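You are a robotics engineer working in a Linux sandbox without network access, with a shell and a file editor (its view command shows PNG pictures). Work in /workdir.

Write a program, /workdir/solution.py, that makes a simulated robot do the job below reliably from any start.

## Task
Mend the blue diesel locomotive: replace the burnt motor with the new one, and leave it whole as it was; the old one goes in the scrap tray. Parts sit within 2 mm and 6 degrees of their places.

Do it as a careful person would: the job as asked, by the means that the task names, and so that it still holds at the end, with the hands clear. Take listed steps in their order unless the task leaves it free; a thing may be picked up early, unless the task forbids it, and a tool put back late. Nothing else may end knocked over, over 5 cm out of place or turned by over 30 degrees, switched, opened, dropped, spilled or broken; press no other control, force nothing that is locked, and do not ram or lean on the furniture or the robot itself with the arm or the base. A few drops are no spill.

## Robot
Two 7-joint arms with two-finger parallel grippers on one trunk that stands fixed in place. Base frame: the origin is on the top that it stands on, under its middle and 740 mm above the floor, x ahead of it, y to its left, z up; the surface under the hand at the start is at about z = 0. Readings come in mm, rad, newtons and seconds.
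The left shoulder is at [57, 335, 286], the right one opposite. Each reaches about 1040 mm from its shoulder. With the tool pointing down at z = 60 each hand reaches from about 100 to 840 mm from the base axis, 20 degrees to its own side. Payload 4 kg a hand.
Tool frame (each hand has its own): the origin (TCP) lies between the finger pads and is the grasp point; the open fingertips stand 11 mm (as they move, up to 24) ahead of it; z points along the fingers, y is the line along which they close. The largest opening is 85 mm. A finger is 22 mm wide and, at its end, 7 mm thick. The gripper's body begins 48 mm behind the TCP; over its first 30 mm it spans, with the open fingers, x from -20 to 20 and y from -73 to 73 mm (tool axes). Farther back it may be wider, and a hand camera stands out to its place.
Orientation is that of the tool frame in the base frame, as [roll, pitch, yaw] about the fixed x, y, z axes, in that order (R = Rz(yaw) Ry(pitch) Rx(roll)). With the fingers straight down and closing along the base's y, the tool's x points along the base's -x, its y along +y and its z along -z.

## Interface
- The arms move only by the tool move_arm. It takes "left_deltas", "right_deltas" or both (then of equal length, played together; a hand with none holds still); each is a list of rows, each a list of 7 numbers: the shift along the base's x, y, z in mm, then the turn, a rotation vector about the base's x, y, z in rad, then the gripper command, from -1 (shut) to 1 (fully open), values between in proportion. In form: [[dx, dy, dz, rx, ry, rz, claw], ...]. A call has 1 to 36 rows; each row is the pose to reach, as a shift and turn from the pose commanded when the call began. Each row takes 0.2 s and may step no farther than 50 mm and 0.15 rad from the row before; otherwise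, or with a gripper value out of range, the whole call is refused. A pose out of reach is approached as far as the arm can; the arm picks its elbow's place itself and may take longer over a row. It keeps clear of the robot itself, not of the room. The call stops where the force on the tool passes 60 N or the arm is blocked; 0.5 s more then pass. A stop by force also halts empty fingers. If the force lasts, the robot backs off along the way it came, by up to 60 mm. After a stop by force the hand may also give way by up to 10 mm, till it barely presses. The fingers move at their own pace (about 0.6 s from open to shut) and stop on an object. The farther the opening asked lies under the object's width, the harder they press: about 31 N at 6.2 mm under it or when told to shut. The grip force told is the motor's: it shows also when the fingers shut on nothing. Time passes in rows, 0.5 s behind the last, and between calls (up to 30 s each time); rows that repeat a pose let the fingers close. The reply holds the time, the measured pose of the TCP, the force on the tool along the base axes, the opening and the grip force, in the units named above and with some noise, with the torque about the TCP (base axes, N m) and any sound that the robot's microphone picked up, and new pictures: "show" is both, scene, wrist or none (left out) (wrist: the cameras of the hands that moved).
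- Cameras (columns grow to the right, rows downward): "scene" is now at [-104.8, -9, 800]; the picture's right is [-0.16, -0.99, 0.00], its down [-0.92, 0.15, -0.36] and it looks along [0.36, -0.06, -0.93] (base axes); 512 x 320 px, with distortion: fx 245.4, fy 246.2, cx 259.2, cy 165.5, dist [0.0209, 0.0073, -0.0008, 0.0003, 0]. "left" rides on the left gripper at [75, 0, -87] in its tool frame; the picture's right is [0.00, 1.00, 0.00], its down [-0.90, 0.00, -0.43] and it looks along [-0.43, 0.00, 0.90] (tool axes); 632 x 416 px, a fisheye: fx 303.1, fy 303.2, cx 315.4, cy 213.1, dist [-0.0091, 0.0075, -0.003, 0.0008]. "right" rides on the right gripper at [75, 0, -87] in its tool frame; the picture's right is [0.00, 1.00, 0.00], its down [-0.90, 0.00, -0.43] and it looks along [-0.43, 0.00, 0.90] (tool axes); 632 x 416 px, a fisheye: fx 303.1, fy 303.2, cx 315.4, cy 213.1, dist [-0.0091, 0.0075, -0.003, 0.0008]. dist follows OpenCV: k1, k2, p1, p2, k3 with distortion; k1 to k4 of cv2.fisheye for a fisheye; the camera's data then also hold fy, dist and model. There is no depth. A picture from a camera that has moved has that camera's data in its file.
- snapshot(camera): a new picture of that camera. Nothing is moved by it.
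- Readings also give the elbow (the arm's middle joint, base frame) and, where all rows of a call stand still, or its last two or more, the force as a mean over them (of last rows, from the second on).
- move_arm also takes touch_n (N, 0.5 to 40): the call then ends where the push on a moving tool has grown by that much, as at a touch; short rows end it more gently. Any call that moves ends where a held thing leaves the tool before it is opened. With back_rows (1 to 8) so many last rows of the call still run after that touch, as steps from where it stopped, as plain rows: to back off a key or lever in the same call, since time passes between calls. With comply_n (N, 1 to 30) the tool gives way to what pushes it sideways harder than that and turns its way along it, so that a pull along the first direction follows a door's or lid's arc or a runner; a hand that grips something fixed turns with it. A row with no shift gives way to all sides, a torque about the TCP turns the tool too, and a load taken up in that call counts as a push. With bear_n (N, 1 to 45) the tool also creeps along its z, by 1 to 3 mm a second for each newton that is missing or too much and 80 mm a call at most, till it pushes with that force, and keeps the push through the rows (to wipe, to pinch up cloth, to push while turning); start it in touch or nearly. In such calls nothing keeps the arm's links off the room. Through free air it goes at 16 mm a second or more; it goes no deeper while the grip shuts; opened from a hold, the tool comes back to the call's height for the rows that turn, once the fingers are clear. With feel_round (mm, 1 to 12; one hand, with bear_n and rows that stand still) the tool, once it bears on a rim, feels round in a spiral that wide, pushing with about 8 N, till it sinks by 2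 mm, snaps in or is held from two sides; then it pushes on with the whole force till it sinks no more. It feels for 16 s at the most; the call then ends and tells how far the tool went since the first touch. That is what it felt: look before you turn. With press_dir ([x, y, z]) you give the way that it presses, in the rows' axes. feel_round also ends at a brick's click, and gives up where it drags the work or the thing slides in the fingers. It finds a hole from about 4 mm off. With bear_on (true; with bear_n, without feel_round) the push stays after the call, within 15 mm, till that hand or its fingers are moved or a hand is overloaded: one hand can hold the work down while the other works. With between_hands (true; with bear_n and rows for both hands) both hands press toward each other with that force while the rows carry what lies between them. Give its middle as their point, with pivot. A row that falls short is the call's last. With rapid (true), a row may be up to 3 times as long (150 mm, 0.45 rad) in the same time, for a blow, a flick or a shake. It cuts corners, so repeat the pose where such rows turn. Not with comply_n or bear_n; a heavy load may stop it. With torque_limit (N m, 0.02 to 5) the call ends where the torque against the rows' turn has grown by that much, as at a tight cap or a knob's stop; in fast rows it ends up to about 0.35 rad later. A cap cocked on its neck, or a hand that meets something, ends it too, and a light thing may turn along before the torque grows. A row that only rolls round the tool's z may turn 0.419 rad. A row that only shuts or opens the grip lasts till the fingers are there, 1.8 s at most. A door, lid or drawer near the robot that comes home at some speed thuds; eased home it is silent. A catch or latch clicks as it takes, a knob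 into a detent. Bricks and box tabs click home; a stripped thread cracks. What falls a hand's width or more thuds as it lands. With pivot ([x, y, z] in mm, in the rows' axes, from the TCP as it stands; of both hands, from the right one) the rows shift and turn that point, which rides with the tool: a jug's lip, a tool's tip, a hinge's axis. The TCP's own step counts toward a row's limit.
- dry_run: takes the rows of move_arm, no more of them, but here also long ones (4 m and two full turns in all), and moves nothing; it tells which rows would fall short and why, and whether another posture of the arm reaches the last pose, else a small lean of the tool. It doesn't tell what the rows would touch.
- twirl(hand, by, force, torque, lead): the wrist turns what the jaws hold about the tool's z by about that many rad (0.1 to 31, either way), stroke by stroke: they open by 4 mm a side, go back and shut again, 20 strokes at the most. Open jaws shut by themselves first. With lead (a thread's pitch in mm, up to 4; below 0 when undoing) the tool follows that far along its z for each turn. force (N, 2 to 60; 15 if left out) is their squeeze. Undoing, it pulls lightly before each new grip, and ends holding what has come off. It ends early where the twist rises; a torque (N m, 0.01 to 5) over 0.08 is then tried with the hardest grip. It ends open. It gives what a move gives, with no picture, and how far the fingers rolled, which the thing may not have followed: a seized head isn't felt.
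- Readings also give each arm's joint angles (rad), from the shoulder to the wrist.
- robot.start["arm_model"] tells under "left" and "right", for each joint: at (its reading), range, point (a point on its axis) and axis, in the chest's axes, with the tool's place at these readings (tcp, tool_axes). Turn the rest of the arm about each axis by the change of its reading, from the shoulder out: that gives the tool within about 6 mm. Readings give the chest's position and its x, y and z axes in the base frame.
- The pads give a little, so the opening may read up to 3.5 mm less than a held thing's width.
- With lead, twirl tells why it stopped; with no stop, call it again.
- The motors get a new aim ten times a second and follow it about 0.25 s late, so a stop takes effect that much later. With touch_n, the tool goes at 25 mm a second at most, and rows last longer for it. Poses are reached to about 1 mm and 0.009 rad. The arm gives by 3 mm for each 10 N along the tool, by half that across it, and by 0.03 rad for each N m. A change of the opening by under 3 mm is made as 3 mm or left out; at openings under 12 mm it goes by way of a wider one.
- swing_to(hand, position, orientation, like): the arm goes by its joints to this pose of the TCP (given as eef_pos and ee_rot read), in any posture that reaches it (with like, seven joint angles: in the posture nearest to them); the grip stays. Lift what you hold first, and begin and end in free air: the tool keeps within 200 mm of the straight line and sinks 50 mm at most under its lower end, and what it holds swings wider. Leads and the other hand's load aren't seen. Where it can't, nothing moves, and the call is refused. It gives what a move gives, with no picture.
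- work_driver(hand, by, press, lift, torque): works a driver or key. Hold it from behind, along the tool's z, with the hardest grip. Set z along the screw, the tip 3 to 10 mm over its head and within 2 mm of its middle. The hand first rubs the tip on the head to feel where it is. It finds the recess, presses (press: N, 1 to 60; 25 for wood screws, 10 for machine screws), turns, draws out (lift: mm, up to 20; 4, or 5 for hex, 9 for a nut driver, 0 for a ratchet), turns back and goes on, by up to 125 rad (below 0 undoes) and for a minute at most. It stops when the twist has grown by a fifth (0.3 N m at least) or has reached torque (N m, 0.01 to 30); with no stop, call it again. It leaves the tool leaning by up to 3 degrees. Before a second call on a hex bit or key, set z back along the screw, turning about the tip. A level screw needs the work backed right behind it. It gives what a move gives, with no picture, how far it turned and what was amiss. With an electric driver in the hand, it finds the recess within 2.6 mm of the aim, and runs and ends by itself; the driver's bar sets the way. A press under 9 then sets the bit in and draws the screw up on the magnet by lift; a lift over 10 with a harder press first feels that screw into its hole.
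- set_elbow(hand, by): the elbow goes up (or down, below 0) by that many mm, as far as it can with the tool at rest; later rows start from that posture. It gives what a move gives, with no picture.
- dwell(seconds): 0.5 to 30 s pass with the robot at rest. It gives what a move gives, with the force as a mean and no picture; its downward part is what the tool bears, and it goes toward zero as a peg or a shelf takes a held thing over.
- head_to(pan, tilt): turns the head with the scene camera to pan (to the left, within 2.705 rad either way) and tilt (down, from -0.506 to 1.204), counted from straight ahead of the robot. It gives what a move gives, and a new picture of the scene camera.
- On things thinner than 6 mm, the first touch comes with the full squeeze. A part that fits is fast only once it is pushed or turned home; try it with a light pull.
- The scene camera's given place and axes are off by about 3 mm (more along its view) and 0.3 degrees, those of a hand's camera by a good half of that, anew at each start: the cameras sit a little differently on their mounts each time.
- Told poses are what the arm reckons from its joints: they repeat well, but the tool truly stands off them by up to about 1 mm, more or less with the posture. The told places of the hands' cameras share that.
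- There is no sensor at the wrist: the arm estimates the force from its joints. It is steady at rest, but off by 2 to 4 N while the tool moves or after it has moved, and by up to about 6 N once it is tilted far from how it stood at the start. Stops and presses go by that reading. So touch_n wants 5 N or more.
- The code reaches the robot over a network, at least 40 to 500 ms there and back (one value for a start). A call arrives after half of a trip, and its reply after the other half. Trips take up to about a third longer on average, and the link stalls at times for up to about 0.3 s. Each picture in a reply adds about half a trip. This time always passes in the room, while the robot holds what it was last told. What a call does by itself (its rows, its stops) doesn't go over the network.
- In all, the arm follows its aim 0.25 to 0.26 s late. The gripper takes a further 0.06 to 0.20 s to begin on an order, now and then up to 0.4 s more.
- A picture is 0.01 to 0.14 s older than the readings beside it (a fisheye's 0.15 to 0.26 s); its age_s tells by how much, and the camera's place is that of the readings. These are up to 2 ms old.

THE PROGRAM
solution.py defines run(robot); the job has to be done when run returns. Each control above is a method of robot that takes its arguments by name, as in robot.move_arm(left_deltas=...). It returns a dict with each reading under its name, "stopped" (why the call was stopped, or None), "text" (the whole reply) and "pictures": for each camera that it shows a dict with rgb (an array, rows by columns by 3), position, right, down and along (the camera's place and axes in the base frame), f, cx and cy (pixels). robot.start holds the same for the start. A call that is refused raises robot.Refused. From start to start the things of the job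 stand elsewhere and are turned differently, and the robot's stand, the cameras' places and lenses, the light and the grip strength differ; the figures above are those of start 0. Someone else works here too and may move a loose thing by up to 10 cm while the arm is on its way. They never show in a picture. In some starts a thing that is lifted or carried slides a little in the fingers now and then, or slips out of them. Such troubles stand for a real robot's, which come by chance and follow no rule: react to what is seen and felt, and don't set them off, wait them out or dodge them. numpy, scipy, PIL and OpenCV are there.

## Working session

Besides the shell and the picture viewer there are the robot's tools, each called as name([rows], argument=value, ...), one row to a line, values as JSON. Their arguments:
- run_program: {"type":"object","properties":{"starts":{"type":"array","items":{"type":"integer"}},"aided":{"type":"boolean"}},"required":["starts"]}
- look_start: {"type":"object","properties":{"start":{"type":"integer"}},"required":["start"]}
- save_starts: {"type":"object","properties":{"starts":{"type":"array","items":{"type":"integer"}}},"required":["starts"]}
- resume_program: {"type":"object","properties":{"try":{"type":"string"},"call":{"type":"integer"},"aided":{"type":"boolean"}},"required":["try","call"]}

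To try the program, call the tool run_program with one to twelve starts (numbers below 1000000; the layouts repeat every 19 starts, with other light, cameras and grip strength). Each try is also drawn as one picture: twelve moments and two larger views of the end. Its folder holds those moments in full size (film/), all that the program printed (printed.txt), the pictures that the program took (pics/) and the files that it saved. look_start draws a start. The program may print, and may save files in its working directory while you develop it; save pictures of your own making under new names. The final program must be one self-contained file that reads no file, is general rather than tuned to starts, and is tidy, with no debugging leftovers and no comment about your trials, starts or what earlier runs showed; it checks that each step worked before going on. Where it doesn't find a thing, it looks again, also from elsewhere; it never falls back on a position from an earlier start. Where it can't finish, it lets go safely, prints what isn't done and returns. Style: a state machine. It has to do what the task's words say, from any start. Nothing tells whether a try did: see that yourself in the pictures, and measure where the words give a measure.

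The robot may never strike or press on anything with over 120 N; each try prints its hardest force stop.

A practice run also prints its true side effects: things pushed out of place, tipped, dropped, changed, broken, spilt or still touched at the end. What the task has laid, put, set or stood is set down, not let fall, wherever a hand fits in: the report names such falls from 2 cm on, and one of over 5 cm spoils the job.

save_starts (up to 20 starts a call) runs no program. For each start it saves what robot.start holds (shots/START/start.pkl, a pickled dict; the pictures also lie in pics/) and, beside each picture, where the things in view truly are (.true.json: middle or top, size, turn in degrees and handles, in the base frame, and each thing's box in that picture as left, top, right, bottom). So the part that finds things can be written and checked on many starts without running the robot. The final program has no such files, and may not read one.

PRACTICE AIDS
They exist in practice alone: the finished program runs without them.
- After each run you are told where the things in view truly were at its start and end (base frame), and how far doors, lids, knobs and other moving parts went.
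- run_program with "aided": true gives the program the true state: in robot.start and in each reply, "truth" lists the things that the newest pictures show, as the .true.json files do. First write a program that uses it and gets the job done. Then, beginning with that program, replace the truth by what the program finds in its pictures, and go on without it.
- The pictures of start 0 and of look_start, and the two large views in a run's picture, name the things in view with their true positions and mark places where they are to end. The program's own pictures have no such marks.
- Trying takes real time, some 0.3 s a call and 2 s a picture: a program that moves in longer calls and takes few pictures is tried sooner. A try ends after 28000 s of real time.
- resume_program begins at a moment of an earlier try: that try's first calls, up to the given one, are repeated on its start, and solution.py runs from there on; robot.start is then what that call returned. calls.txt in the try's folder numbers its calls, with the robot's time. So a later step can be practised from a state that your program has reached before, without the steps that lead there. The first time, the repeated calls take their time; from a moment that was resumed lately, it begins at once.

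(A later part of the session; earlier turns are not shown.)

```bash
cd /workdir/dev && sed -n 1,420p p2.py
```

```text
# ---------------------------------------------------------------------------------------------------- arms

OPEN = 85.0
LOOK_Z, WIDE_LOOK_Z = 130, 230           # heights of the TCP for looking and for empty travel
WRIST = 309.5                            # from the TCP back to the middle of the wrist
REACH = (255, 722)                       # from the shoulder to the wrist
STOWED_JOINTS = [-1.0, 0.15, 0.0, 1.9, 0.0, 1.1, 1.6]


class Trouble(Exception):
    """A step went wrong and may be tried again."""


class Hopeless(Exception):
    """The job can't be finished."""


class Arm:
    def __init__(self, robot, name):
        self.robot, self.name, self.reply = robot, name, robot.start
        self.side = 1 if name == "left" else -1
        self.shoulder = np.array([60, self.side * 335, 286])
        self.easy_yaw = -self.side * np.pi / 2
        self.opening = OPEN
        self.fingertips = 0              # how sharply their inner edges showed, summed over the pictures
        self.camera_shift = np.zeros(3)  # of the hand's camera from its told place, in tool axes
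        self.load = None                 # the part in the fingers,
        self.grasp = None                # its frame in the tool's,
        self.held_width = 0.0            # the opening read when it was taken,
        self.misjudged = 0.0             # and how much too high the camera saw it then
        self.clicked = False

    def reading(self, key):
        return self.reply[f"{self.name}_{key}"]

    @property
    def tool(self):
        frame = pose(*self.reading("eef_pos"))
        frame[:3, :3] = Rotation.from_euler("xyz", self.reading("ee_rot")).as_matrix()
        return frame

    @property
    def carried(self):
        return self.tool @ self.grasp

    @property
    def push(self):
        return self.reply.get(f"{self.name}_mean force", self.reading("force"))[2]

    def strain(self, tool):
        """How far the wrist is turned from its easy yaw."""
        return wrap(yaw_of(tool) - self.easy_yaw)

    def to_wrist(self, tool):
        return apply(tool, (0, 0, -WRIST)) - self.shoulder

    def reaches(self, tool, rise=0):
        return all(REACH[0] < np.linalg.norm(self.to_wrist(lifted(tool, z))) < REACH[1] for z in (0, rise))

    def within_reach(self, tool):
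        """The nearest pose at that height that is in reach and clear of the trunk."""
        tool = pose(max(0, 125 - tool[0, 3])) @ tool
        out = self.to_wrist(tool)
        low, high = np.sqrt(np.maximum(np.square(REACH) - out[2] ** 2, 0))
        radius = np.linalg.norm(out[:2])
        return pose(*(out[:2] * (np.clip(radius, low, high) / radius - 1))) @ tool

    def send(self, rows, **options):
        """Plays rows of shift and turn. Tells whether a touch ended them."""
        claw = 2 * self.opening / OPEN - 1
        rows = [[*map(float, row), claw] for row in rows]
        self.reply = self.robot.move_arm(**{f"{self.name}_deltas": rows}, **options)
        self.clicked |= "snap" in str(self.reply.get("heard"))
        stopped = self.reply["stopped"]
        if self.load and ("left the tool" in str(stopped) or self.reading("width") < self.held_width - 1.6):
            part, self.load.frame, self.load = self.load, self.carried, None
            part.fallen = True
            raise Trouble(f"the {part.name} slipped out of the fingers")
        if stopped and not ("touch_n" in options or "bear_n" in options):
            raise Trouble(f"the {self.name} hand was stopped: {stopped}")
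        return bool(stopped)

    def move(self, *frames, step=40, hold=0, **options):
        """Takes the tool straight from frame to frame. Tells whether a touch ended the move."""
        path = [self.tool]
        for goal in frames:
            start = path[-1]
            shift, turn = goal[:3, 3] - start[:3, 3], Rotation.from_matrix(goal[:3, :3] @ start[:3, :3].T).as_rotvec()
            count = int(np.ceil(max(1, np.linalg.norm(shift) / step, np.linalg.norm(turn) / 0.13)))
            for share in np.arange(1, count + 1) / count:
                path.append(twist(start[:3, 3] + shift * share, turn * share))
                path[-1][:3, :3] = path[-1][:3, :3] @ start[:3, :3]
        path = path[1:] + [path[-1]] * hold
        for first in range(0, len(path), 34):
            here = self.tool
            rows = [np.r_[f[:3, 3] - here[:3, 3], Rotation.from_matrix(f[:3, :3] @ here[:3, :3].T).as_rotvec()]
                    for f in path[first:first + 34]]
            if self.send(rows, **options):
                return True
        if np.linalg.norm(self.tool[:3, 3] - path[-1][:3, 3]) > 12:
            raise Trouble(f"the {self.name} hand fell short of its aim")
        return False

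    def settle(self, tool, within):
        for _ in range(3):
            if apart(self.tool, tool) <= within:
                break
            self.move(tool, hold=1)

    def set_fingers(self, opening):
        self.opening = opening
        self.send([np.zeros(6)] * 2)

    def pinch(self, part):
        """Shuts the fingers on each width that the part has. Gives by how much they stay too wide or narrow."""
        for width in part.widths:
            self.set_fingers(max(width - part.squeeze, 0))
            if self.reading("width") > width - 1.6:
                break
        return self.reading("width") - width

    def travel_to(self, tool):
        """The way for the empty hand: up, across and down, turning the wrist by way of its easy yaw."""
        here, height = self.tool, max(LOOK_Z, tool[2, 3])
        if apart(here, tool) < 20 and askew(here, tool) < 0.3 and abs(self.strain(here) - self.strain(tool)) < 0.3:
            return [tool]
        middle = (here[:2, 3] + tool[:2, 3]) / 2
        halfway = pose(*middle, max(height, here[2, 3]), self.easy_yaw + (self.strain(here) + self.strain(tool)) / 2)
        return [at_height(here, max(LOOK_Z, here[2, 3])), self.within_reach(halfway @ DOWN), at_height(tool, height), tool]

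    def look(self, *frames, step=40):
        self.move(*frames, step=step, hold=2, show="wrist")
        if self.opening == OPEN:
            self.gauge_camera()
        return self.view()

    def view(self, at_load=False):
        """The newest picture of this hand, less what the gripper and, unless it is the subject, the load hide."""
        half = self.reading("width") / 2
        screens = [((-22, -45, -80), (22, 45, -45))]
        for thick, inner, outer, top, tip in ((12.5, half - 0.5, half + 10, -20, 25), (21, half - 4, 75, -60, -17)):
            screens += [((-thick, inner, top), (thick, outer, tip)), ((-thick, -outer, top), (thick, -inner, tip))]
        if self.load and not at_load:
            for x, y, z in self.load.blocks:
                corners = apply(self.grasp, [(sx * (x + 1), sy * (y + 1), h) for sx in BOTH for sy in BOTH for h in (0, z)])
                screens.append((corners.min(0), corners.max(0)))
        return View(self.reply["pictures"][self.name], self.tool[:3, :3] @ self.camera_shift, self.tool, screens)

    def gauge_camera(self):
        """Where the open fingertips show tells how far the camera sits from its told place, across and along."""
        edges = flank(DARK, 1, 8, self.reading("width") / 2, 11, -1, NEAR)
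        offsets, fall, *_ = View(self.reply["pictures"][self.name]).probe(edges, self.tool, 7)
        self.fingertips = self.fingertips + np.median(np.split(fall, 2), 1)
        plus, minus = offsets[self.fingertips.argmax(1)]
        self.camera_shift = np.clip([0, (plus - minus) / 2, -(plus + minus) / 0.87], -4, 4)

    def see_load(self):
        """Measures in the newest picture how the load sits in the fingers. Tells whether it sits squarely."""
        match, frame = self.view(at_load=True).fit(self.load.look, self.carried, HELD)
        if match > 0.6:
            depth, self.grasp = self.grasp[2, 3], inverse(self.tool) @ lifted(frame, -self.misjudged)
            if abs(self.grasp[2, 3] - depth) < 1.5:
                self.grasp[2, 3] = depth
        return match > 0.6

    def gate(self):
        return pose(280, self.side * 330, 260, -self.side * 1.2) @ DOWN

    def stow(self):
        """Takes the hand out to its own side. Shelves may hang ahead, so it comes back level before it rises."""
        self.opening = OPEN
        here = self.tool
        clear = self.within_reach(at_height(here, max(here[2, 3], 200)))
        back = pose(min(0, 300 - clear[0, 3])) @ clear
        aside = back.copy()
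        aside[:3, 3] = 280, self.side * max(320, self.side * here[1, 3]), 280
        self.move(clear, back, aside)
        turned = Rotation.from_matrix((pose(yaw=-self.side * 0.6) @ DOWN)[:3, :3]).as_euler("xyz")
        try:
            self.reply = self.robot.swing_to(hand=self.name, position=[230, self.side * 620, 250],
                                             orientation=turned.tolist(), like=STOWED_JOINTS)
        except self.robot.Refused:
            self.move(self.gate(), pose(230, self.side * 620, 250, -self.side * 0.6) @ DOWN)

    def deploy(self):
        self.look(self.gate(), pose(260, self.side * 50, 240, self.easy_yaw) @ DOWN)


# ---------------------------------------------------------------------------------------------------- things

class Thing:
    def __init__(self, name, look, size):
        self.name, self.look, self.size = name, look, size
        self.frame = None                # where it was seen last
        self.level = 0                   # the height of what it rests on
        self.fallen = False              # its level and its tilt are unknown


class Part(Thing):
    """Blocks are half length, half width and height of the boxes that make up its shape. The first of its widths
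    is that of the upright part; the fingers are told to shut by `squeeze` more. Less than `lead_in` above its
    seat, it has found its way in."""

    def __init__(self, name, look, blocks, seat_z, grip_z, widths, squeeze, lead_in):
        length, breadth, height = np.max(blocks, 0)
        super().__init__(name, look, (2 * length, 2 * breadth, height))
        self.blocks, self.seat_z, self.grip_z, self.widths, self.squeeze = blocks, seat_z, grip_z, widths, squeeze
        self.lead_in, self.level, self.seated = lead_in, seat_z, True


MOTOR_BLOCKS = [(17, 10, 16), (35.5, 7, 15)]
TRAY, TRAY_FLOOR = (130, 100, 16), 4
ANY_LEVEL = (2, 16, 30, 46)
LOW_CARRY = 28                           # of a load's underside: over the trays, with room for it to slide
WORKPLACE = (90, 520, -520, 520)
CELL = 4
ROBOT_FEET = [(pose(), (140, 110)), (pose(60, 335), (120, 120)), (pose(60, -335), (120, 120))]
HEAD_POSES = [(0.0, 1.15), (-0.45, 1.1), (0.45, 1.1), (0.0, 0.95)]
ASIDE, SCRAP, SEAT = "aside", "in the scrap tray", "in its place"
MOST_SETBACKS = 14


# ---------------------------------------------------------------------------------------------------- the job

class Repair:
    """A state machine. Each state is a method that returns the next one, or None at the end."""

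    def __init__(self, robot):
        self.robot = robot
        self.arms = [Arm(robot, "right"), Arm(robot, "left")]
        self.arm = None                  # the arm at work; the other one is stowed
        self.body = Part("body", BODY_LOOK, [(107, 17.5, 36)], 29, 31, [35], 35, 6)
        self.board = Part("circuit board", BOARD_LOOK, [(51, 12, 2.5), (15, 8, 10)], 47, 26.8, [16], 16, 3.3)
        self.burnt = Part("burnt motor", BURNT_LOOK, MOTOR_BLOCKS, 29, 28.8, [20, 16], 2.5, 2.5)
        self.new = Part("new motor", NEW_LOOK, MOTOR_BLOCKS, 29, 28.5, [20, 16], 2.5, 2.5)
        self.new.level, self.new.seated = TRAY_FLOOR, False
        self.chassis = Thing("chassis", CHASSIS_LOOK, (270, 70, 57))
        self.scrap = Thing("scrap tray", SCRAP_LOOK, TRAY)
        self.spares = Thing("spares tray", None, TRAY)
        self.leaflet = Thing("leaflet", LEAFLET_LOOK, (420, 193, 265))
        self.motors = [self.burnt, self.new]
        self.parts = [self.body, self.board, *self.motors]
        self.steps = [(self.body, ASIDE), (self.board, ASIDE), (self.burnt, SCRAP),
                      (self.new, SEAT), (self.board, SEAT), (self.body, SEAT)]
        self.cells = grid(*WORKPLACE, CELL)
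        self.room = None                 # how much bare table lies round each cell
        self.taken = []                  # spots that turned out not to be free
        self.hold = None                 # the tool's frame in the part's, for the grip to come
        self.detour = False              # the part is to be laid aside and taken up anew
        self.target = None
        self.board_play = np.eye(4)      # the chassis' frame in that of the board on it
        self.setbacks = 0

    part = property(lambda self: self.steps[0][0])
    goal = property(lambda self: self.steps[0][1])

    def run(self):
        state = self.survey
        while state:
            try:
                state = state()
            except (Trouble, self.robot.Refused) as trouble:
                print(f"Setback: {trouble}.")
                self.setbacks += 1
                state = self.recover if self.setbacks <= MOST_SETBACKS else self.give_up
            except Hopeless as reason:
                print(f"Stopping: {reason}.")
                state = self.give_up

    # ------------------------------------------------------------------------------------------------ states

    def survey(self):
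        """Stows both arms and finds the things with the head's camera."""
        for arm in self.arms:
            arm.stow()
        wanted = [self.body, self.scrap, self.new]
        for view in self.head_views():
            for thing in wanted:
                if thing.frame is None:
                    score, frame = view.search(thing.look, thing.level, WORKPLACE, 3, self.before_leaflet)
                    thing.frame = frame if score > 0.8 else None
            if all(thing.frame is not None for thing in wanted):
                break
        for thing in wanted:
            if thing.frame is None:
                self.track_down(thing)
        self.chassis.frame = at_height(self.body.frame, 0)
        self.spares.frame = at_height(self.new.frame, 0)
        self.new.frame = facing(self.new.frame, self.body.frame)
        return self.find

    def find(self):
        """Brings a hand that can take the part over it."""
        part, body = self.part, self.body
        if part.seated:
            part.frame = at_height(self.chassis.frame, part.seat_z)
        for _ in range(4):
            expected = part.frame
            self.use(self.plan_grip())
            view = self.track_down(part)
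            if part.seated:
                self.chassis.frame = at_height(part.frame, 0)
            if self.goal == SCRAP and self.in_scrap(part):
                return self.check
            if apart(part.frame, expected) < 20 and askew(part.frame, expected) < 0.2:
                break
        else:
            raise Trouble(f"the {part.name} is not where it was a moment ago")
        if part.fallen and part is not body:
            self.recognise(view, body, spread=80)
            if part.frame[2, 3] < 20 and distance_to(body.frame, body.size, part.frame[:2, 3]) < 34:
                self.steps.insert(0, (body, ASIDE))
                raise Trouble(f"the body leaves no room to take the {part.name}")
        return self.grip

    def grip(self):
        """Measures the part from close by and takes it. The fingers feel for the right height."""
        arm, part = self.arm, self.part
        opening = arm.opening = part.widths[0] + (12 if part.fallen else 18)
        hover = lifted(self.resting(part) @ self.hold, part.size[2] + 34 - part.grip_z)
        hover = at_height(hover, max(hover[2, 3], 82 * part.fallen))
        match, frame = arm.look(*arm.travel_to(hover)).fit(part.look, part.frame, FALLEN if part.fallen else LYING)
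        if match < 0.6:
            raise Trouble(f"the {part.name} doesn't show clearly from close by")
        part.frame = frame
        tool = lifted(self.resting(part) @ self.hold, -2 * part.fallen)
        arm.settle(at_height(tool, arm.tool[2, 3]), 0.7)
        for _ in range(5):
            blocked = arm.move(tool, step=5, touch_n=8)
            if blocked:
                arm.move(lifted(arm.tool, 1.5))
            excess = arm.pinch(part)
            if abs(excess) < 1.6 and arm.reading("grip_force") > 6:
                arm.load, arm.held_width = part, arm.reading("width")
                arm.grasp, arm.misjudged = inverse(arm.tool) @ self.resting(part), (frame - self.resting(part))[2, 3]
                arm.grasp[1, 3] = 0
                return self.lift
            arm.set_fingers(opening)
            if excess > 0:
                tool = lifted(arm.tool, 4 if part.fallen else 1.5)
            elif not part.fallen:
                break
            elif blocked:
                return self.drag_clear
            else:
                tool = lifted(arm.tool, -7)
        raise Trouble(f"the fingers didn't close on the {part.name}")

    def drag_clear(self):
        """A finger has landed on something beside the part: draws the part away from the nearest wall."""
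        spot = self.resting(self.part)
        flanks = apply(spot, [(0, 20, 0), (0, -20, 0)])[:, :2]
        left, right = np.min([beyond_rim(self.chassis.frame, self.chassis.size, flanks),
                              *(abs(beyond_rim(tray.frame, TRAY, flanks)) for tray in (self.scrap, self.spares))], 0)
        self.stroke(spot if left > right else spot @ pose(yaw=np.pi), 28)
        raise Trouble(f"the {self.part.name} had to be drawn clear")

    def topple(self):
        """Tips a motor that lies on its side over by its upper edge."""
        self.stroke(self.resting(self.part) @ pose(y=10), 16)
        raise Trouble(f"the {self.part.name} lay on its side")

    def lift(self):
        """Draws the part straight up, off its catches if it has any."""
        arm, part = self.arm, self.part
        part.seated = False
        arm.move(lifted(arm.tool, 8), step=2)
        arm.look(lifted(arm.tool, max(0, self.headroom(arm.carried) - arm.carried[2, 3])), step=12)
        square = arm.see_load() and not part.fallen and not self.held_on_side()
        self.detour |= self.goal == SEAT and not square
        if self.detour or self.goal == ASIDE:
            return self.carry_aside
        return self.carry_to_scrap if self.goal == SCRAP else self.carry_to_seat

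    def carry_aside(self):
        self.target = self.free_spot()
        self.carry(self.target)
        return self.set_down

    def carry_to_scrap(self):
        for _ in range(3):
            self.target = facing(at_height(self.scrap.frame, TRAY_FLOOR), self.arm.carried)
            if not self.arm.reaches(self.target @ inverse(self.arm.grasp), 30):
                break
            if not self.recognise(self.carry(self.target), self.scrap):
                break
            if apart(self.scrap.frame, self.target) < 12 and askew(self.scrap.frame, self.target) < 0.3:
                return self.set_down
        return self.lose_sight_of(self.scrap)

    def carry_to_seat(self):
        """Stops short of the seat, where one picture shows both the load and the chassis, and measures both."""
        arm, part = self.arm, self.part
        for _ in range(3):
            seat = self.seat(part)
            if not arm.reaches(seat @ inverse(arm.grasp), 40):
                break
            ahead = facing(seat, arm.tool)
            stops = [ahead @ pose(-22, side * 50 * (part is self.body)) for side in BOTH]
            view = self.carry(facing(max(stops, key=self.elbow_room), seat))
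            if not arm.see_load():
                self.detour = True
                return self.carry_aside
            if not self.see_chassis(view):
                break
            if apart(self.seat(part), seat) < 8 and askew(self.seat(part), seat) < 0.08:
                return self.insert
        return self.lose_sight_of(self.chassis)

    def set_down(self):
        arm, part = self.arm, self.part
        arm.see_load()
        leeway = 22 if part.fallen else 10
        arm.move(lifted(self.target, -leeway) @ inverse(arm.grasp), step=3, touch_n=6)
        if arm.carried[2, 3] > self.target[2, 3] + leeway:
            self.taken.append(self.target)
            self.detour = True
            raise Trouble(f"the {part.name} met something before it was down")
```

```bash
cd /workdir/dev && sed -n '421,$p' p2.py; cat wrap.py; cat ed.py; cat t1.py; cat sl.py
```

```text
        self.release(self.target[2, 3])
        return self.check

    def insert(self):
        """Lowers the part into its seat, and presses it till it clicks if it is of that kind."""
        arm, part = self.arm, self.part
        seat = self.seat(part)
        arm.move(at_height(seat, arm.carried[2, 3]) @ inverse(arm.grasp), step=20)
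        above = lifted(seat, (61 if part is self.body else 56) - part.seat_z)
        arm.look(above @ inverse(arm.grasp), step=10)
        if not arm.see_load():
            raise Trouble(f"the {part.name} has shifted in the fingers")
        arm.clicked = False
        arm.settle(above @ inverse(arm.grasp), 0.45)
        for _ in range(4):
            arm.move(lifted(seat, -6) @ inverse(arm.grasp), step=3, touch_n=6)
            if not self.coax():
                break
        if not self.found_its_way():
            raise Trouble(f"the {part.name} stands {self.gap():.1f} mm above its seat")
        return self.leave_seated if part in self.motors else self.press

    def press(self):
        arm = self.arm
        for _ in range(12):
            if arm.clicked or arm.push > 40:
                break
            arm.send([(0, 0, -2.5, 0, 0, 0)])
        if not arm.clicked:
            raise Trouble(f"the {self.part.name} didn't click")
        arm.send([(0, 0, max(arm.push, 0) / 2.6, 0, 0, 0)])
        return self.leave_seated

    def leave_seated(self):
        self.release(self.part.seat_z)
        self.part.seated = True
        return self.check

    def check(self):
        """Looks whether the part lies as it should, and goes on to the next step if so."""
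        arm, part = self.arm, self.part
        view = self.track_down(part, LOOK_Z - 25)
        if self.detour:
            self.detour = False
            return self.topple if part is self.new and self.held_on_side() else self.find
        if self.goal == SCRAP:
            if not self.recognise(view, self.scrap):
                self.track_down(self.scrap)
            done = self.in_scrap(part)
        elif self.goal == SEAT:
            done = self.sits_right(view)
        else:
            done = part.frame[2, 3] < 8
        if not done:
            part.seated, part.fallen = False, True
            raise Trouble(f"the {part.name} is not {self.goal}")
        print(f"The {part.name} is {self.goal}.")
        self.steps.pop(0)
        return self.find if self.steps else self.finish

    def recover(self):
        """Gets the hand free after a setback, and picks the step up again."""
        arm = self.arm
        if arm is None:
            return self.survey if self.chassis.frame is None else self.find
        if arm.load:
            rise = max(0, self.headroom(arm.carried) - arm.carried[2, 3])
            arm.look(lifted(arm.tool, rise), step=10)
            self.detour |= not arm.see_load() or self.setbacks % 3 == 0
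            return self.carry_to_seat if self.goal == SEAT and not self.detour else self.carry_aside
        self.detour = False
        if arm.reading("grip_force") > 6:
            arm.set_fingers(min(arm.reading("width") + 10, OPEN))
        arm.move(at_height(arm.tool, max(arm.tool[2, 3], LOOK_Z - 25)), step=20)
        return self.find

    def finish(self):
        self.use(None)
        print("The locomotive is mended.")

    def give_up(self):
        """Sets down what the hand holds, takes the hand away and tells what is left to do."""
        arm = self.arm
        for action in (self.carry_aside, lambda: arm.move(lifted(arm.tool, -90), step=4, touch_n=6),
                       lambda: self.release(0)):
            try:
                if arm and arm.load:
                    action()
            except (Trouble, Hopeless, self.robot.Refused) as trouble:
                print(f"While letting go: {trouble}.")
        try:
            self.use(None)
        except (Trouble, self.robot.Refused) as trouble:
            print(f"While withdrawing: {trouble}.")
        print("Not done: " + "; ".join(f"{part.name} {goal}" for part, goal in self.steps) + ".")

    # ------------------------------------------------------------------------------------------------ finding

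    def head_views(self):
        """Pictures from the head, turned ever farther. They also renew the leaflet's place and the bare table."""
        self.use(None)
        for number, (pan, tilt) in enumerate(HEAD_POSES):
            view = View(self.robot.head_to(pan=pan, tilt=tilt)["pictures"]["scene"])
            if number == 0:
                self.room = view.bare_room(self.cells, CELL)
            if number == 0 or self.leaflet.frame is None:
                score, frame = view.search(LEAFLET_LOOK, 0, (300, 700, -350, 350), 5)
                self.leaflet.frame = frame if score > 0.7 else self.leaflet.frame
            yield view

    def before_leaflet(self, xy):
        """Keeps searches off the leaflet, whose pictures look like the parts."""
        if self.leaflet.frame is None:
            return np.ones(xy.shape[:-1], bool)
        return distance_to(self.leaflet.frame @ pose(y=160), (430, 500), xy) > 0

    def recognise(self, view, thing, centre=None, spread=150):
        """Looks for a thing in a hand's picture, and notes its frame if it is there."""
        x, y = (thing.frame if centre is None else centre)[:2, 3]
        area = (x - spread, x + spread, y - spread, y + spread)
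        best = (0.0, None)
        for z in ANY_LEVEL if thing.fallen else [thing.level]:
            score, frame = view.search(thing.look, z, area, 2, self.before_leaflet)
            if score > thing.look.enough:
                match, frame = view.fit(thing.look, frame, FALLEN if thing.fallen else LYING)
                if match > 0.6 and score * match > best[0]:
                    best = (score * match, frame)
        if best[0]:
            thing.frame = best[1] if thing.frame is None else facing(best[1], thing.frame)
        return bool(best[0])

    def look_down_on(self, frame, z):
        arms = [self.arm] if self.arm else []
        self.use(min(arms + self.arms, key=lambda arm: apart(arm.within_reach(at_height(frame, z) @ DOWN), frame) > 70))
        arm = self.arm
        upright = pose(*frame[:2, 3], z, yaw_of(frame))
        same_way = askew(upright, arm.tool) < 0.3 and apart(upright, arm.tool) < 60
        tool = facing(upright, arm.tool if same_way else pose(yaw=arm.easy_yaw)) @ DOWN
        way = arm.travel_to(arm.within_reach(tool))
        if arm.tool[2, 3] < LOOK_Z - 40:
            arm.move(at_height(arm.tool, LOOK_Z - 30))
        arm.opening = OPEN
        return arm.look(*way)

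    def track_down(self, thing, z=LOOK_Z):
        """Finds a thing: where it was, then from higher up, then with the head, then all over the table."""
        if thing.frame is not None:
            for height, spread in ((z, 150), (WIDE_LOOK_Z, 220)):
                view = self.look_down_on(thing.frame, height)
                if self.recognise(view, thing, spread=spread):
                    return view
                thing.fallen = thing in self.parts and not thing.seated
        for view in self.head_views():
            score, frame = max((view.search(thing.look, level, WORKPLACE, 3, self.before_leaflet)
                                for level in (ANY_LEVEL if thing.fallen else [thing.level])), key=lambda found: found[0])
            if score > 0.8:
                view = self.look_down_on(frame, LOOK_Z)
                if self.recognise(view, thing, frame):
                    return view
                break
        for y in (-300, -100, 100, 300):
            place = pose(250, y, 0, np.pi / 2)
            view = self.look_down_on(place, WIDE_LOOK_Z)
            if self.recognise(view, thing, place, 220):
                return view
        raise Hopeless(f"the {thing.name} can't be found")

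    def see_chassis(self, view):
        """Measures the chassis past the load. Where the board is on, that stands in for it."""
        if self.board.seated:
            self.board.frame = self.chassis.frame @ inverse(self.board_play)
            found = self.recognise(view, self.board)
            self.chassis.frame = self.board.frame @ self.board_play
            return found
        match, frame = view.fit(CHASSIS_LOOK, self.chassis.frame, (3, 3, 1.5, 1e-3, 1e-3, 0.03))
        if match > 0.7:
            self.chassis.frame = frame
        return match > 0.7 or self.recognise(view, self.chassis)

    def lose_sight_of(self, thing):
        """The goal has moved out of sight or reach: lays the load aside and goes to look for it."""
        self.detour = True
        self.carry_aside()
        self.set_down()
        self.detour = False
        if thing is self.chassis and self.board.seated:
            self.track_down(self.board)
            self.chassis.frame = self.board.frame @ self.board_play
        else:
            self.track_down(thing)
        raise Trouble(f"the {thing.name} was not where it had been")

    # ------------------------------------------------------------------------------------------------ judging

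    def seat(self, part):
        return facing(lifted(self.chassis.frame, part.seat_z), part.frame)

    def gap(self):
        return self.arm.carried[2, 3] - self.part.seat_z

    def found_its_way(self):
        return self.arm.clicked or self.gap() < self.part.lead_in

    def resting(self, part):
        """The part's frame, at the height of what it rests on where that is known."""
        return pose(*part.frame[:2, 3], max(part.frame[2, 3], 0) if part.fallen else part.level, yaw_of(part.frame))

    def held_on_side(self):
        return self.arm.held_width < self.part.widths[0] - 2

    def in_scrap(self, part):
        ends = apply(part.frame, [(-30, 0, 0), (30, 0, 0)])[:, :2]
        return part.frame[2, 3] < 10 and not distance_to(self.scrap.frame, (126, 96), ends).any()

    def sits_right(self, view):
        """Compares the seated part with the chassis as the same picture shows it."""
        part = self.part
        if part is self.body:
            seat = self.seat(part)
        else:
            along = 1e-3 if part is self.board else 3          # the board hides what marks the chassis lengthwise
            guess = lifted(part.frame, -part.seat_z) if part is self.board else self.chassis.frame
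            guess = pose(*guess[:3, 3], yaw_of(guess))
            match, frame = view.fit(CHASSIS_LOOK, guess, (along, 3, along, 1e-3, 1e-3, 0.03))
            if match < 0.4 or apart(frame, self.chassis.frame) > 4:
                return False
            self.chassis.frame = frame
            seat = self.seat(part)
            if part is self.board:
                self.board_play = inverse(part.frame) @ frame
        return apart(part.frame, seat) < 2 and askew(part.frame, seat) < 0.06 and abs(part.frame[2, 3] - seat[2, 3]) < 4

    # ------------------------------------------------------------------------------------------------ planning

    def use(self, arm):
        if arm is not self.arm:
            if self.arm:
                self.arm.stow()
            self.arm = arm
            if arm:
                arm.deploy()

    def plan_grip(self):
        """Chooses arm and hold. A part that no arm can take all the way is laid aside between them."""
        part = self.part
        source = self.resting(part)
        ends = {ASIDE: source, SEAT: self.seat(part),
                SCRAP: facing(at_height(self.scrap.frame, TRAY_FLOOR), source)}[self.goal]
        options = []
        for arm in self.arms:
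            for lean in (0,) if part.seated else (0, 0.25, -0.25, 0.45, -0.45):
                for turn in (0, np.pi):
                    hold = (pose(z=part.grip_z - 23 + 11 * abs(lean), yaw=turn) @ twist(turn=(0, lean, 0))
                            @ pose(z=23) @ DOWN)
                    through = arm.reaches(ends @ hold, 40) and not (lean and self.goal == SEAT)
                    strain = max(abs(arm.strain(frame @ hold)) for frame in (source, ends))
                    cost = 100 * (not arm.reaches(source @ hold, 60)) + 10 * (not through) + 50 * abs(lean)
                    options.append((cost + (arm is not (self.arm or self.arms[0])) + strain / 10, arm, hold, through))
        _, arm, self.hold, through = min(options, key=lambda option: option[0])
        self.detour = not through
        return arm

    def tall_room(self, xy):
        """How far points lie from the leaflet and the robot's own feet."""
        boxes = ROBOT_FEET + [(self.leaflet.frame, self.leaflet.size)] * (self.leaflet.frame is not None)
        return np.min([distance_to(frame, size, xy) for frame, size in boxes], 0)

    def elbow_room(self, frame):
        return self.tall_room(frame[:2, 3])

    def headroom(self, frame):
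        """The height at which the load clears what lies under it there."""
        load, chassis = self.arm.load, self.chassis.frame
        spine = apply(frame, np.linspace(-0.5, 0.5, 9)[:, None] * (load.size[0], 0, 0))[:, :2]
        between_blocks = abs((inverse(chassis) @ frame)[0, 3]) < 4 and askew(frame, chassis) < 0.1
        tall = [(chassis, (216, 44), 47 if load in self.motors and between_blocks else 63 + 5 * self.board.seated)]
        if load is not self.body:
            tall.append((self.body.frame, self.body.size, 47))
        near = [height for place, size, height in tall if distance_to(place, size, spine).min() < load.size[1] / 2 + 20]
        return max([LOW_CARRY] + near) + 12 * load.fallen

    def way(self, corners):
        """The load's frames from corner to corner, each no higher than the things on the way ask for."""
        arm, way = self.arm, [at_height(corners[0], 0)]
        for start, end in zip(corners, corners[1:]):
            turn = arm.strain(end @ inverse(arm.grasp)) - arm.strain(start @ inverse(arm.grasp))
            count = int(max(apart(start, end) / 20, abs(turn) / 0.08)) + 1
            way += [pose(*(start[:2, 3] + (end - start)[:2, 3] * share), 0, yaw_of(start) + turn * share)
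                    for share in np.arange(1, count + 1) / count]
        needs, steps = np.array([self.headroom(frame) for frame in way]), np.arange(len(way))
        return [at_height(frame, (needs - 10 * np.maximum(abs(steps - i) - 1, 0)).max()) for i, frame in enumerate(way)]

    def carry(self, goal):
        """Carries the load over a place and looks. A motor goes along a side of the stand where that is lower."""
        arm, chassis = self.arm, self.chassis.frame
        start = arm.carried
        ways = [self.way([start, goal])]
        heading = yaw_of(min(start, goal, key=lambda frame: apart(frame, chassis)))
        for side in BOTH if arm.load in self.motors else ():
            spots = [apply(chassis, (np.clip((inverse(chassis) @ end)[0, 3], -140, 140), side * 66, 0))
                     for end in (start, goal)]
            corners = [pose(*spot, heading) for spot in spots]
            way = self.way([start, *corners, goal])
            if all(arm.reaches(frame @ inverse(arm.grasp)) and self.elbow_room(frame) > 55 for frame in way[1:-1]):
                ways.append(way)
        way = min(ways, key=lambda way: sum(frame[2, 3] - LOW_CARRY + 3 for frame in way))
        return arm.look(*[frame @ inverse(arm.grasp) for frame in way], step=25)

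    def free_spot(self):
        """A nearby place on the bare table with room for the load and the fingers, and a clear way to it."""
        arm, part = self.arm, self.part
        start, places = arm.carried, grid(125, 480, -440, 440, 8).reshape(-1, 2).astype(float)
        others = [(thing.frame, thing.size) for thing in (self.chassis, self.scrap, self.spares, *self.parts)
                  if thing is not part and thing.frame is not None] + [(frame, part.size) for frame in self.taken]

        def room(xy):
            i, j = np.clip(np.rint((xy - self.cells[0, 0]) / CELL), 0, np.array(self.room.shape) - 1).astype(int).T
            return np.min([self.room[i, j] + 4, self.tall_room(xy) - 8] + [distance_to(*other, xy) for other in others], 0)

        reach = [np.linalg.norm(places - some.shoulder[:2], axis=1) for some in self.arms]
        reach = {some: (out > REACH[0] + 10) & (out < REACH[1] - 30) for some, out in zip(self.arms, reach)}
        shared = np.logical_and(*reach.values())
        spine = np.linspace(-0.5, 0.5, 9) * (part.size[0] - 20)
        best = (-np.inf, 0, None)
        for turn in np.radians((0, -20, 20, -40, 40, -60, 60, -80, 80)):
            yaw = yaw_of(start) + turn
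            if abs(arm.strain(arm.tool) + turn) > max(1.1, abs(arm.strain(arm.tool))):
                continue
            along = np.array([np.cos(yaw), np.sin(yaw)])
            margin = [room(places + along * k) - part.size[1] / 2 - 14 for k in spine] + [room(places) - 48]
            for share in (0.25, 0.5, 0.75):
                middle, heading = start[:2, 3] + (places - start[:2, 3]) * share, yaw_of(start) + turn * share
                margin += [self.tall_room(middle + k * np.array([np.cos(heading), np.sin(heading)])) - need
                           for k, need in ((spine[0], 10), (0, 45), (spine[-1], 10))]
            margin = np.where(reach[arm], np.min(margin, 0), -99)
            merit = (np.minimum(margin, 14) + 0.4 * np.minimum(margin, 40) - 0.06 * np.linalg.norm(places - start[:2, 3], axis=1) - 2 * abs(turn)
                     + shared * (30 if self.detour else 4))
            i = np.where(margin > -8, merit, merit - 100).argmax()
            if merit[i] - 100 * (margin[i] <= -8) > best[0]:
                best = (merit[i] - 100 * (margin[i] <= -8), margin[i], pose(*places[i], 0, yaw))
        if best[1] < -14:
            raise Hopeless(f"there is no room to lay the {part.name} down")
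        return best[2]

    # ------------------------------------------------------------------------------------------------ handling

    def coax(self):
        """Leans on a part that has stopped short, so that its lead-in can take it. Tells whether it is sinking."""
        arm, before = self.arm, self.gap()
        for _ in range(3):
            if self.found_its_way() or arm.push > 12:
                break
            arm.send([(0, 0, -2.5, 0, 0, 0)])
        return not self.found_its_way() and self.gap() < before - 2.5

    def stroke(self, spot, length):
        """Bears on the part's top with the shut fingers, and draws it along the spot's y axis."""
        arm = self.arm
        tool = facing(spot, arm.tool) @ DOWN
        arm.move(at_height(arm.tool, max(arm.tool[2, 3], spot[2, 3] + 60)))
        arm.opening = 0
        arm.move(at_height(tool, arm.tool[2, 3]), hold=3)
        if arm.move(at_height(tool, 27), step=3, touch_n=6):
            arm.move(lifted(arm.tool, -1.5))
            arm.send([np.r_[spot[:3, 1] * done, 0, 0, 0] for done in np.arange(0, length + 1, 2)], bear_n=4)

    def release(self, level):
        arm, part = self.arm, self.arm.load
        part.frame, part.level, part.fallen = pose(*arm.carried[:2, 3], level, yaw_of(arm.carried)), level, False
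        arm.load = None
        arm.set_fingers(part.widths[0] + 14)
        arm.move(arm.tool @ pose(z=-part.size[2] - 8), step=12)


def run(robot):
    Repair(robot).run()


# ======== DEV WRAPPER
import pickle as _pk, traceback as _tb, builtins as _bi
np.set_printoptions(precision=1,suppress=True,linewidth=200)
_f=open('log.txt','w'); _T={}; _N=[0]; _J=[None]; _t=[0]
def _log(*a): _bi.print(*a,file=_f,flush=True)
def print(*a):
    _log('>>>',*a)
    if not str(a[0]).startswith('The '): _bi.print(_t[0],*a)
_NAMES={'body':'locomotive body','chassis':'diesel chassis','scrap tray':'diesel scrap'}
def _tf(n):
    t=_T.get(_NAMES.get(n,n))
    if not t: return None
    return pose(*t.get('centre',t.get('top'))[:2],0 if n in('chassis','scrap tray') else t['foot_top_z'][0],np.radians(t['yaw']))
def _e(n,F):
    G=_tf(n)
    if G is None or F is None: return ''
    D=inverse(G)@facing(F,G); return f'{n}:err{np.r_[D[:3,3],np.degrees(yaw_of(D))]}'+(f" TILT{_T[_NAMES.get(n,n)]['tilt']}" if _T[_NAMES.get(n,n)].get('tilt',0)>2 else '')
class _R:
    def __init__(s,r): s._r=r; s.start=r.start; s.Refused=r.Refused
    def __getattr__(s,k):
        def f(**kw):
            J=_J[0]; r=None
            if _DROP and k=='move_arm' and J.arm and J.arm.load and J.arm.load.name.split()[0]==_DROP[0][0] and _S[0] in _DROP[0][1] and kw.get('show') and len(kw[J.arm.name+'_deltas'])>3:
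                _,_,share,kick=_DROP.pop(0); key=J.arm.name+'_deltas'; rows=[list(x) for x in kw[key]]; i=min(int(share*len(rows)),len(rows)-3); rows=rows[:i+3]; c=rows[0][6]
                for x in rows[i:]: x[6]=2*(J.arm.held_width+8)/85-1
                s._r.move_arm(**{key:rows}); r=s._r.move_arm(**{key:[[0,0,0,0,0,0,c]]*2},show='wrist'); r['stopped']='TEST the held thing left the tool'; _log('   TEST DROP')
            r=r or getattr(s._r,k)(**kw); _t[0]=r.get('t',_t[0])
            held=J.arm.load.name if J.arm and J.arm.load else None
            for t in r.get('truth',[]):
                if 'size' not in t: continue
                o=_T.get(t['name']); _T[t['name']]=t; c=lambda t:np.array(t.get('centre',t.get('top')))
                if o and t['name']!=_NAMES.get(held,held) and np.abs(c(t)-c(o)).max()>2.5: _log('   MOVED',_t[0],c(o),o['yaw'],'->',t['name'],c(t),t['yaw'],t.get('tilt'))
            ex=[l for l in r['text'].split('\n') if not l.startswith(('left_','right_','chest','head','t:','left joints','right joints','truth')) and 'changed by as much' not in l]
            if ex: _log('   ',_t[0],k,ex)
            if J.arm and k=='move_arm' and J.arm.load and (_S[0] in('insert','press') and not kw.get('show') or 'touch_n' in kw):
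                a=J.arm; old=a.reply; a.reply=r
                D=inverse(J.seat(a.load) if _S[0] in('insert','press') else J.target if J.target is not None else np.eye(4))@a.carried
                _log('      ',_t[0],'off',np.r_[D[:3,3],np.degrees(yaw_of(D))],'F',r[a.name+'_force'],'touch' if r['stopped'] else ''); a.reply=old
            for cam,p in r.get('pictures',{}).items():
                _N[0]+=1; p=dict(p,read={k:v for k,v in r.items() if k!='pictures'},cam=cam,T=dict(_T))
                _pk.dump(p,open(f"{_N[0]:02d}_{_S[0]}_{J.steps[0][0].name.split()[0] if J.steps else ''}.pkl",'wb'))
            return r
        return f
_S=['']; _DROP=[]
def _state(name):
    f=getattr(Repair,name)
    def g(s):
        _S[0]=name
        try: return f(s)
        finally:
            a=s.arm; p=s.steps[0][0] if s.steps else s.body
            x=f'{a.name[0]} tcp{a.tool[:3,3]} ' if a else ''
            if a and a.load: x+=f'grasp{a.grasp[:3,3]} pitch{np.degrees(a.grasp[0,2]):.1f} w{a.reading("width")} g{a.reading("grip_force")} '+_e(p.name,a.carried)
            elif name in('find','survey'): x+=_e(p.name,p.frame)
            if name=='carry_to_seat': x+=' '+_e('chassis',s.chassis.frame)
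            if name=='check': x+=str(_T.get(_NAMES.get(_P[0],_P[0])))
            if name=='survey': x+=_e('new motor',s.new.frame)
            _P[0]=p.name
            _log(_t[0],name,f'pic{_N[0]}',x,'DETOUR' if s.detour else '')
    setattr(Repair,name,g)
_P=['']
for _n in 'survey find grip drag_clear topple lift carry_aside carry_to_scrap carry_to_seat set_down insert press leave_seated check recover finish give_up right_it'.split():
    if hasattr(Repair,_n): _state(_n)
_fit=View.fit
def _fit2(s,look,guess,doubt=LYING):
    m,F=_fit(s,look,guess,doubt)
    if m<0.8: _log('      weak fit',[k for k,v in globals().items() if v is look][0],round(m,2),f'pic{_N[0]}',F[:3,3])
    return m,F
View.fit=_fit2
_gc=Arm.gauge_camera
def _gc2(s):
    o=s.camera_shift; _gc(s)
    if np.abs(o-s.camera_shift).max()>0.3: _log('   camera',s.name,s.camera_shift)
Arm.gauge_camera=_gc2
def run(robot):
    for t in robot.start.get('truth',[]):
        if 'size' in t: _T[t['name']]=t
    J=_J[0]=Repair(_R(robot))
    try: J.run()
    except Exception: _log(_tb.format_exc()); _bi.print(_tb.format_exc()[-600:])
    _bi.print('left:',len(J.steps),'t',_t[0])
def rep(s,a,b,n=1):
    assert s.count(a)==n,(s.count(a),a); return s.replace(a,b)
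def between(s,a,b,new):
    i=s.index(a); j=s.index(b,i); return s[:i]+new+s[j:]
import sys,glob,pickle; sys.path.insert(0,'dev')
from prog import *
np.set_printoptions(precision=1,suppress=True)
def mk(f,load=None,grasp=None):
    p=pickle.load(open(f,'rb')); r=dict(p['read'],pictures={p['cam']:p})
    class R: start=r
    a=Arm(R,p['cam']); a.camera_shift=np.zeros(3); a.load=load; a.grasp=grasp
    return p,a
if __name__=='__main__':
    J=Repair(type('R',(),{'start':None}))
    for f in sorted(glob.glob('runs/014_*/*carry_to_scrap*.pkl')):
        p,a=mk(f,J.burnt,inverse(pose(z=28)@DOWN))
        if a.reading('width')>30: continue
        t=p['T']['scrap tray']; x,y=t['centre'][:2]
        if np.hypot(*(a.tool[:2,3]-(x,y)))>60: continue
        v=a.view(); s,F=v.search(SCRAP_LOOK,0,(x-150,x+150,y-150,y+150),2); m,G=v.fit(SCRAP_LOOK,F)
        print(f[9:],round(s,2),F[:2,3]-(x,y),round(m,2),G[:3,3]-(x,y,0),round(np.degrees(askew(G,pose(yaw=np.radians(t['yaw'])))),1))
import sys,re,glob
for d in sorted(glob.glob(f'runs/{sys.argv[1]}_*')):
    out=[];g0=None
    for l in open(d+'/log.txt'):
        m=re.match(r'([\d.]+) (\w+) pic(\d+) (\w) tcp\[.*?\] grasp\[(.*?)\] pitch(\S+) w(\S+) g(\S+) ?(\w*)',l)
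        if m:
            g=list(map(float,m[5].split()))+[float(m[6])]
            if m[2]!='grip' and g0 and (max(abs(a-b) for a,b in zip(g,g0))>1.8): out.append(f"{m[1]} {m[2]} {m[9]} {[round(a-b,1) for a,b in zip(g,g0)]}")
            g0=g
        elif 'left the tool' in l or 'MOVED' in l or 'thud' in l: out.append(l.strip()[:130])
    print(d,*out,sep='\n   ')
```

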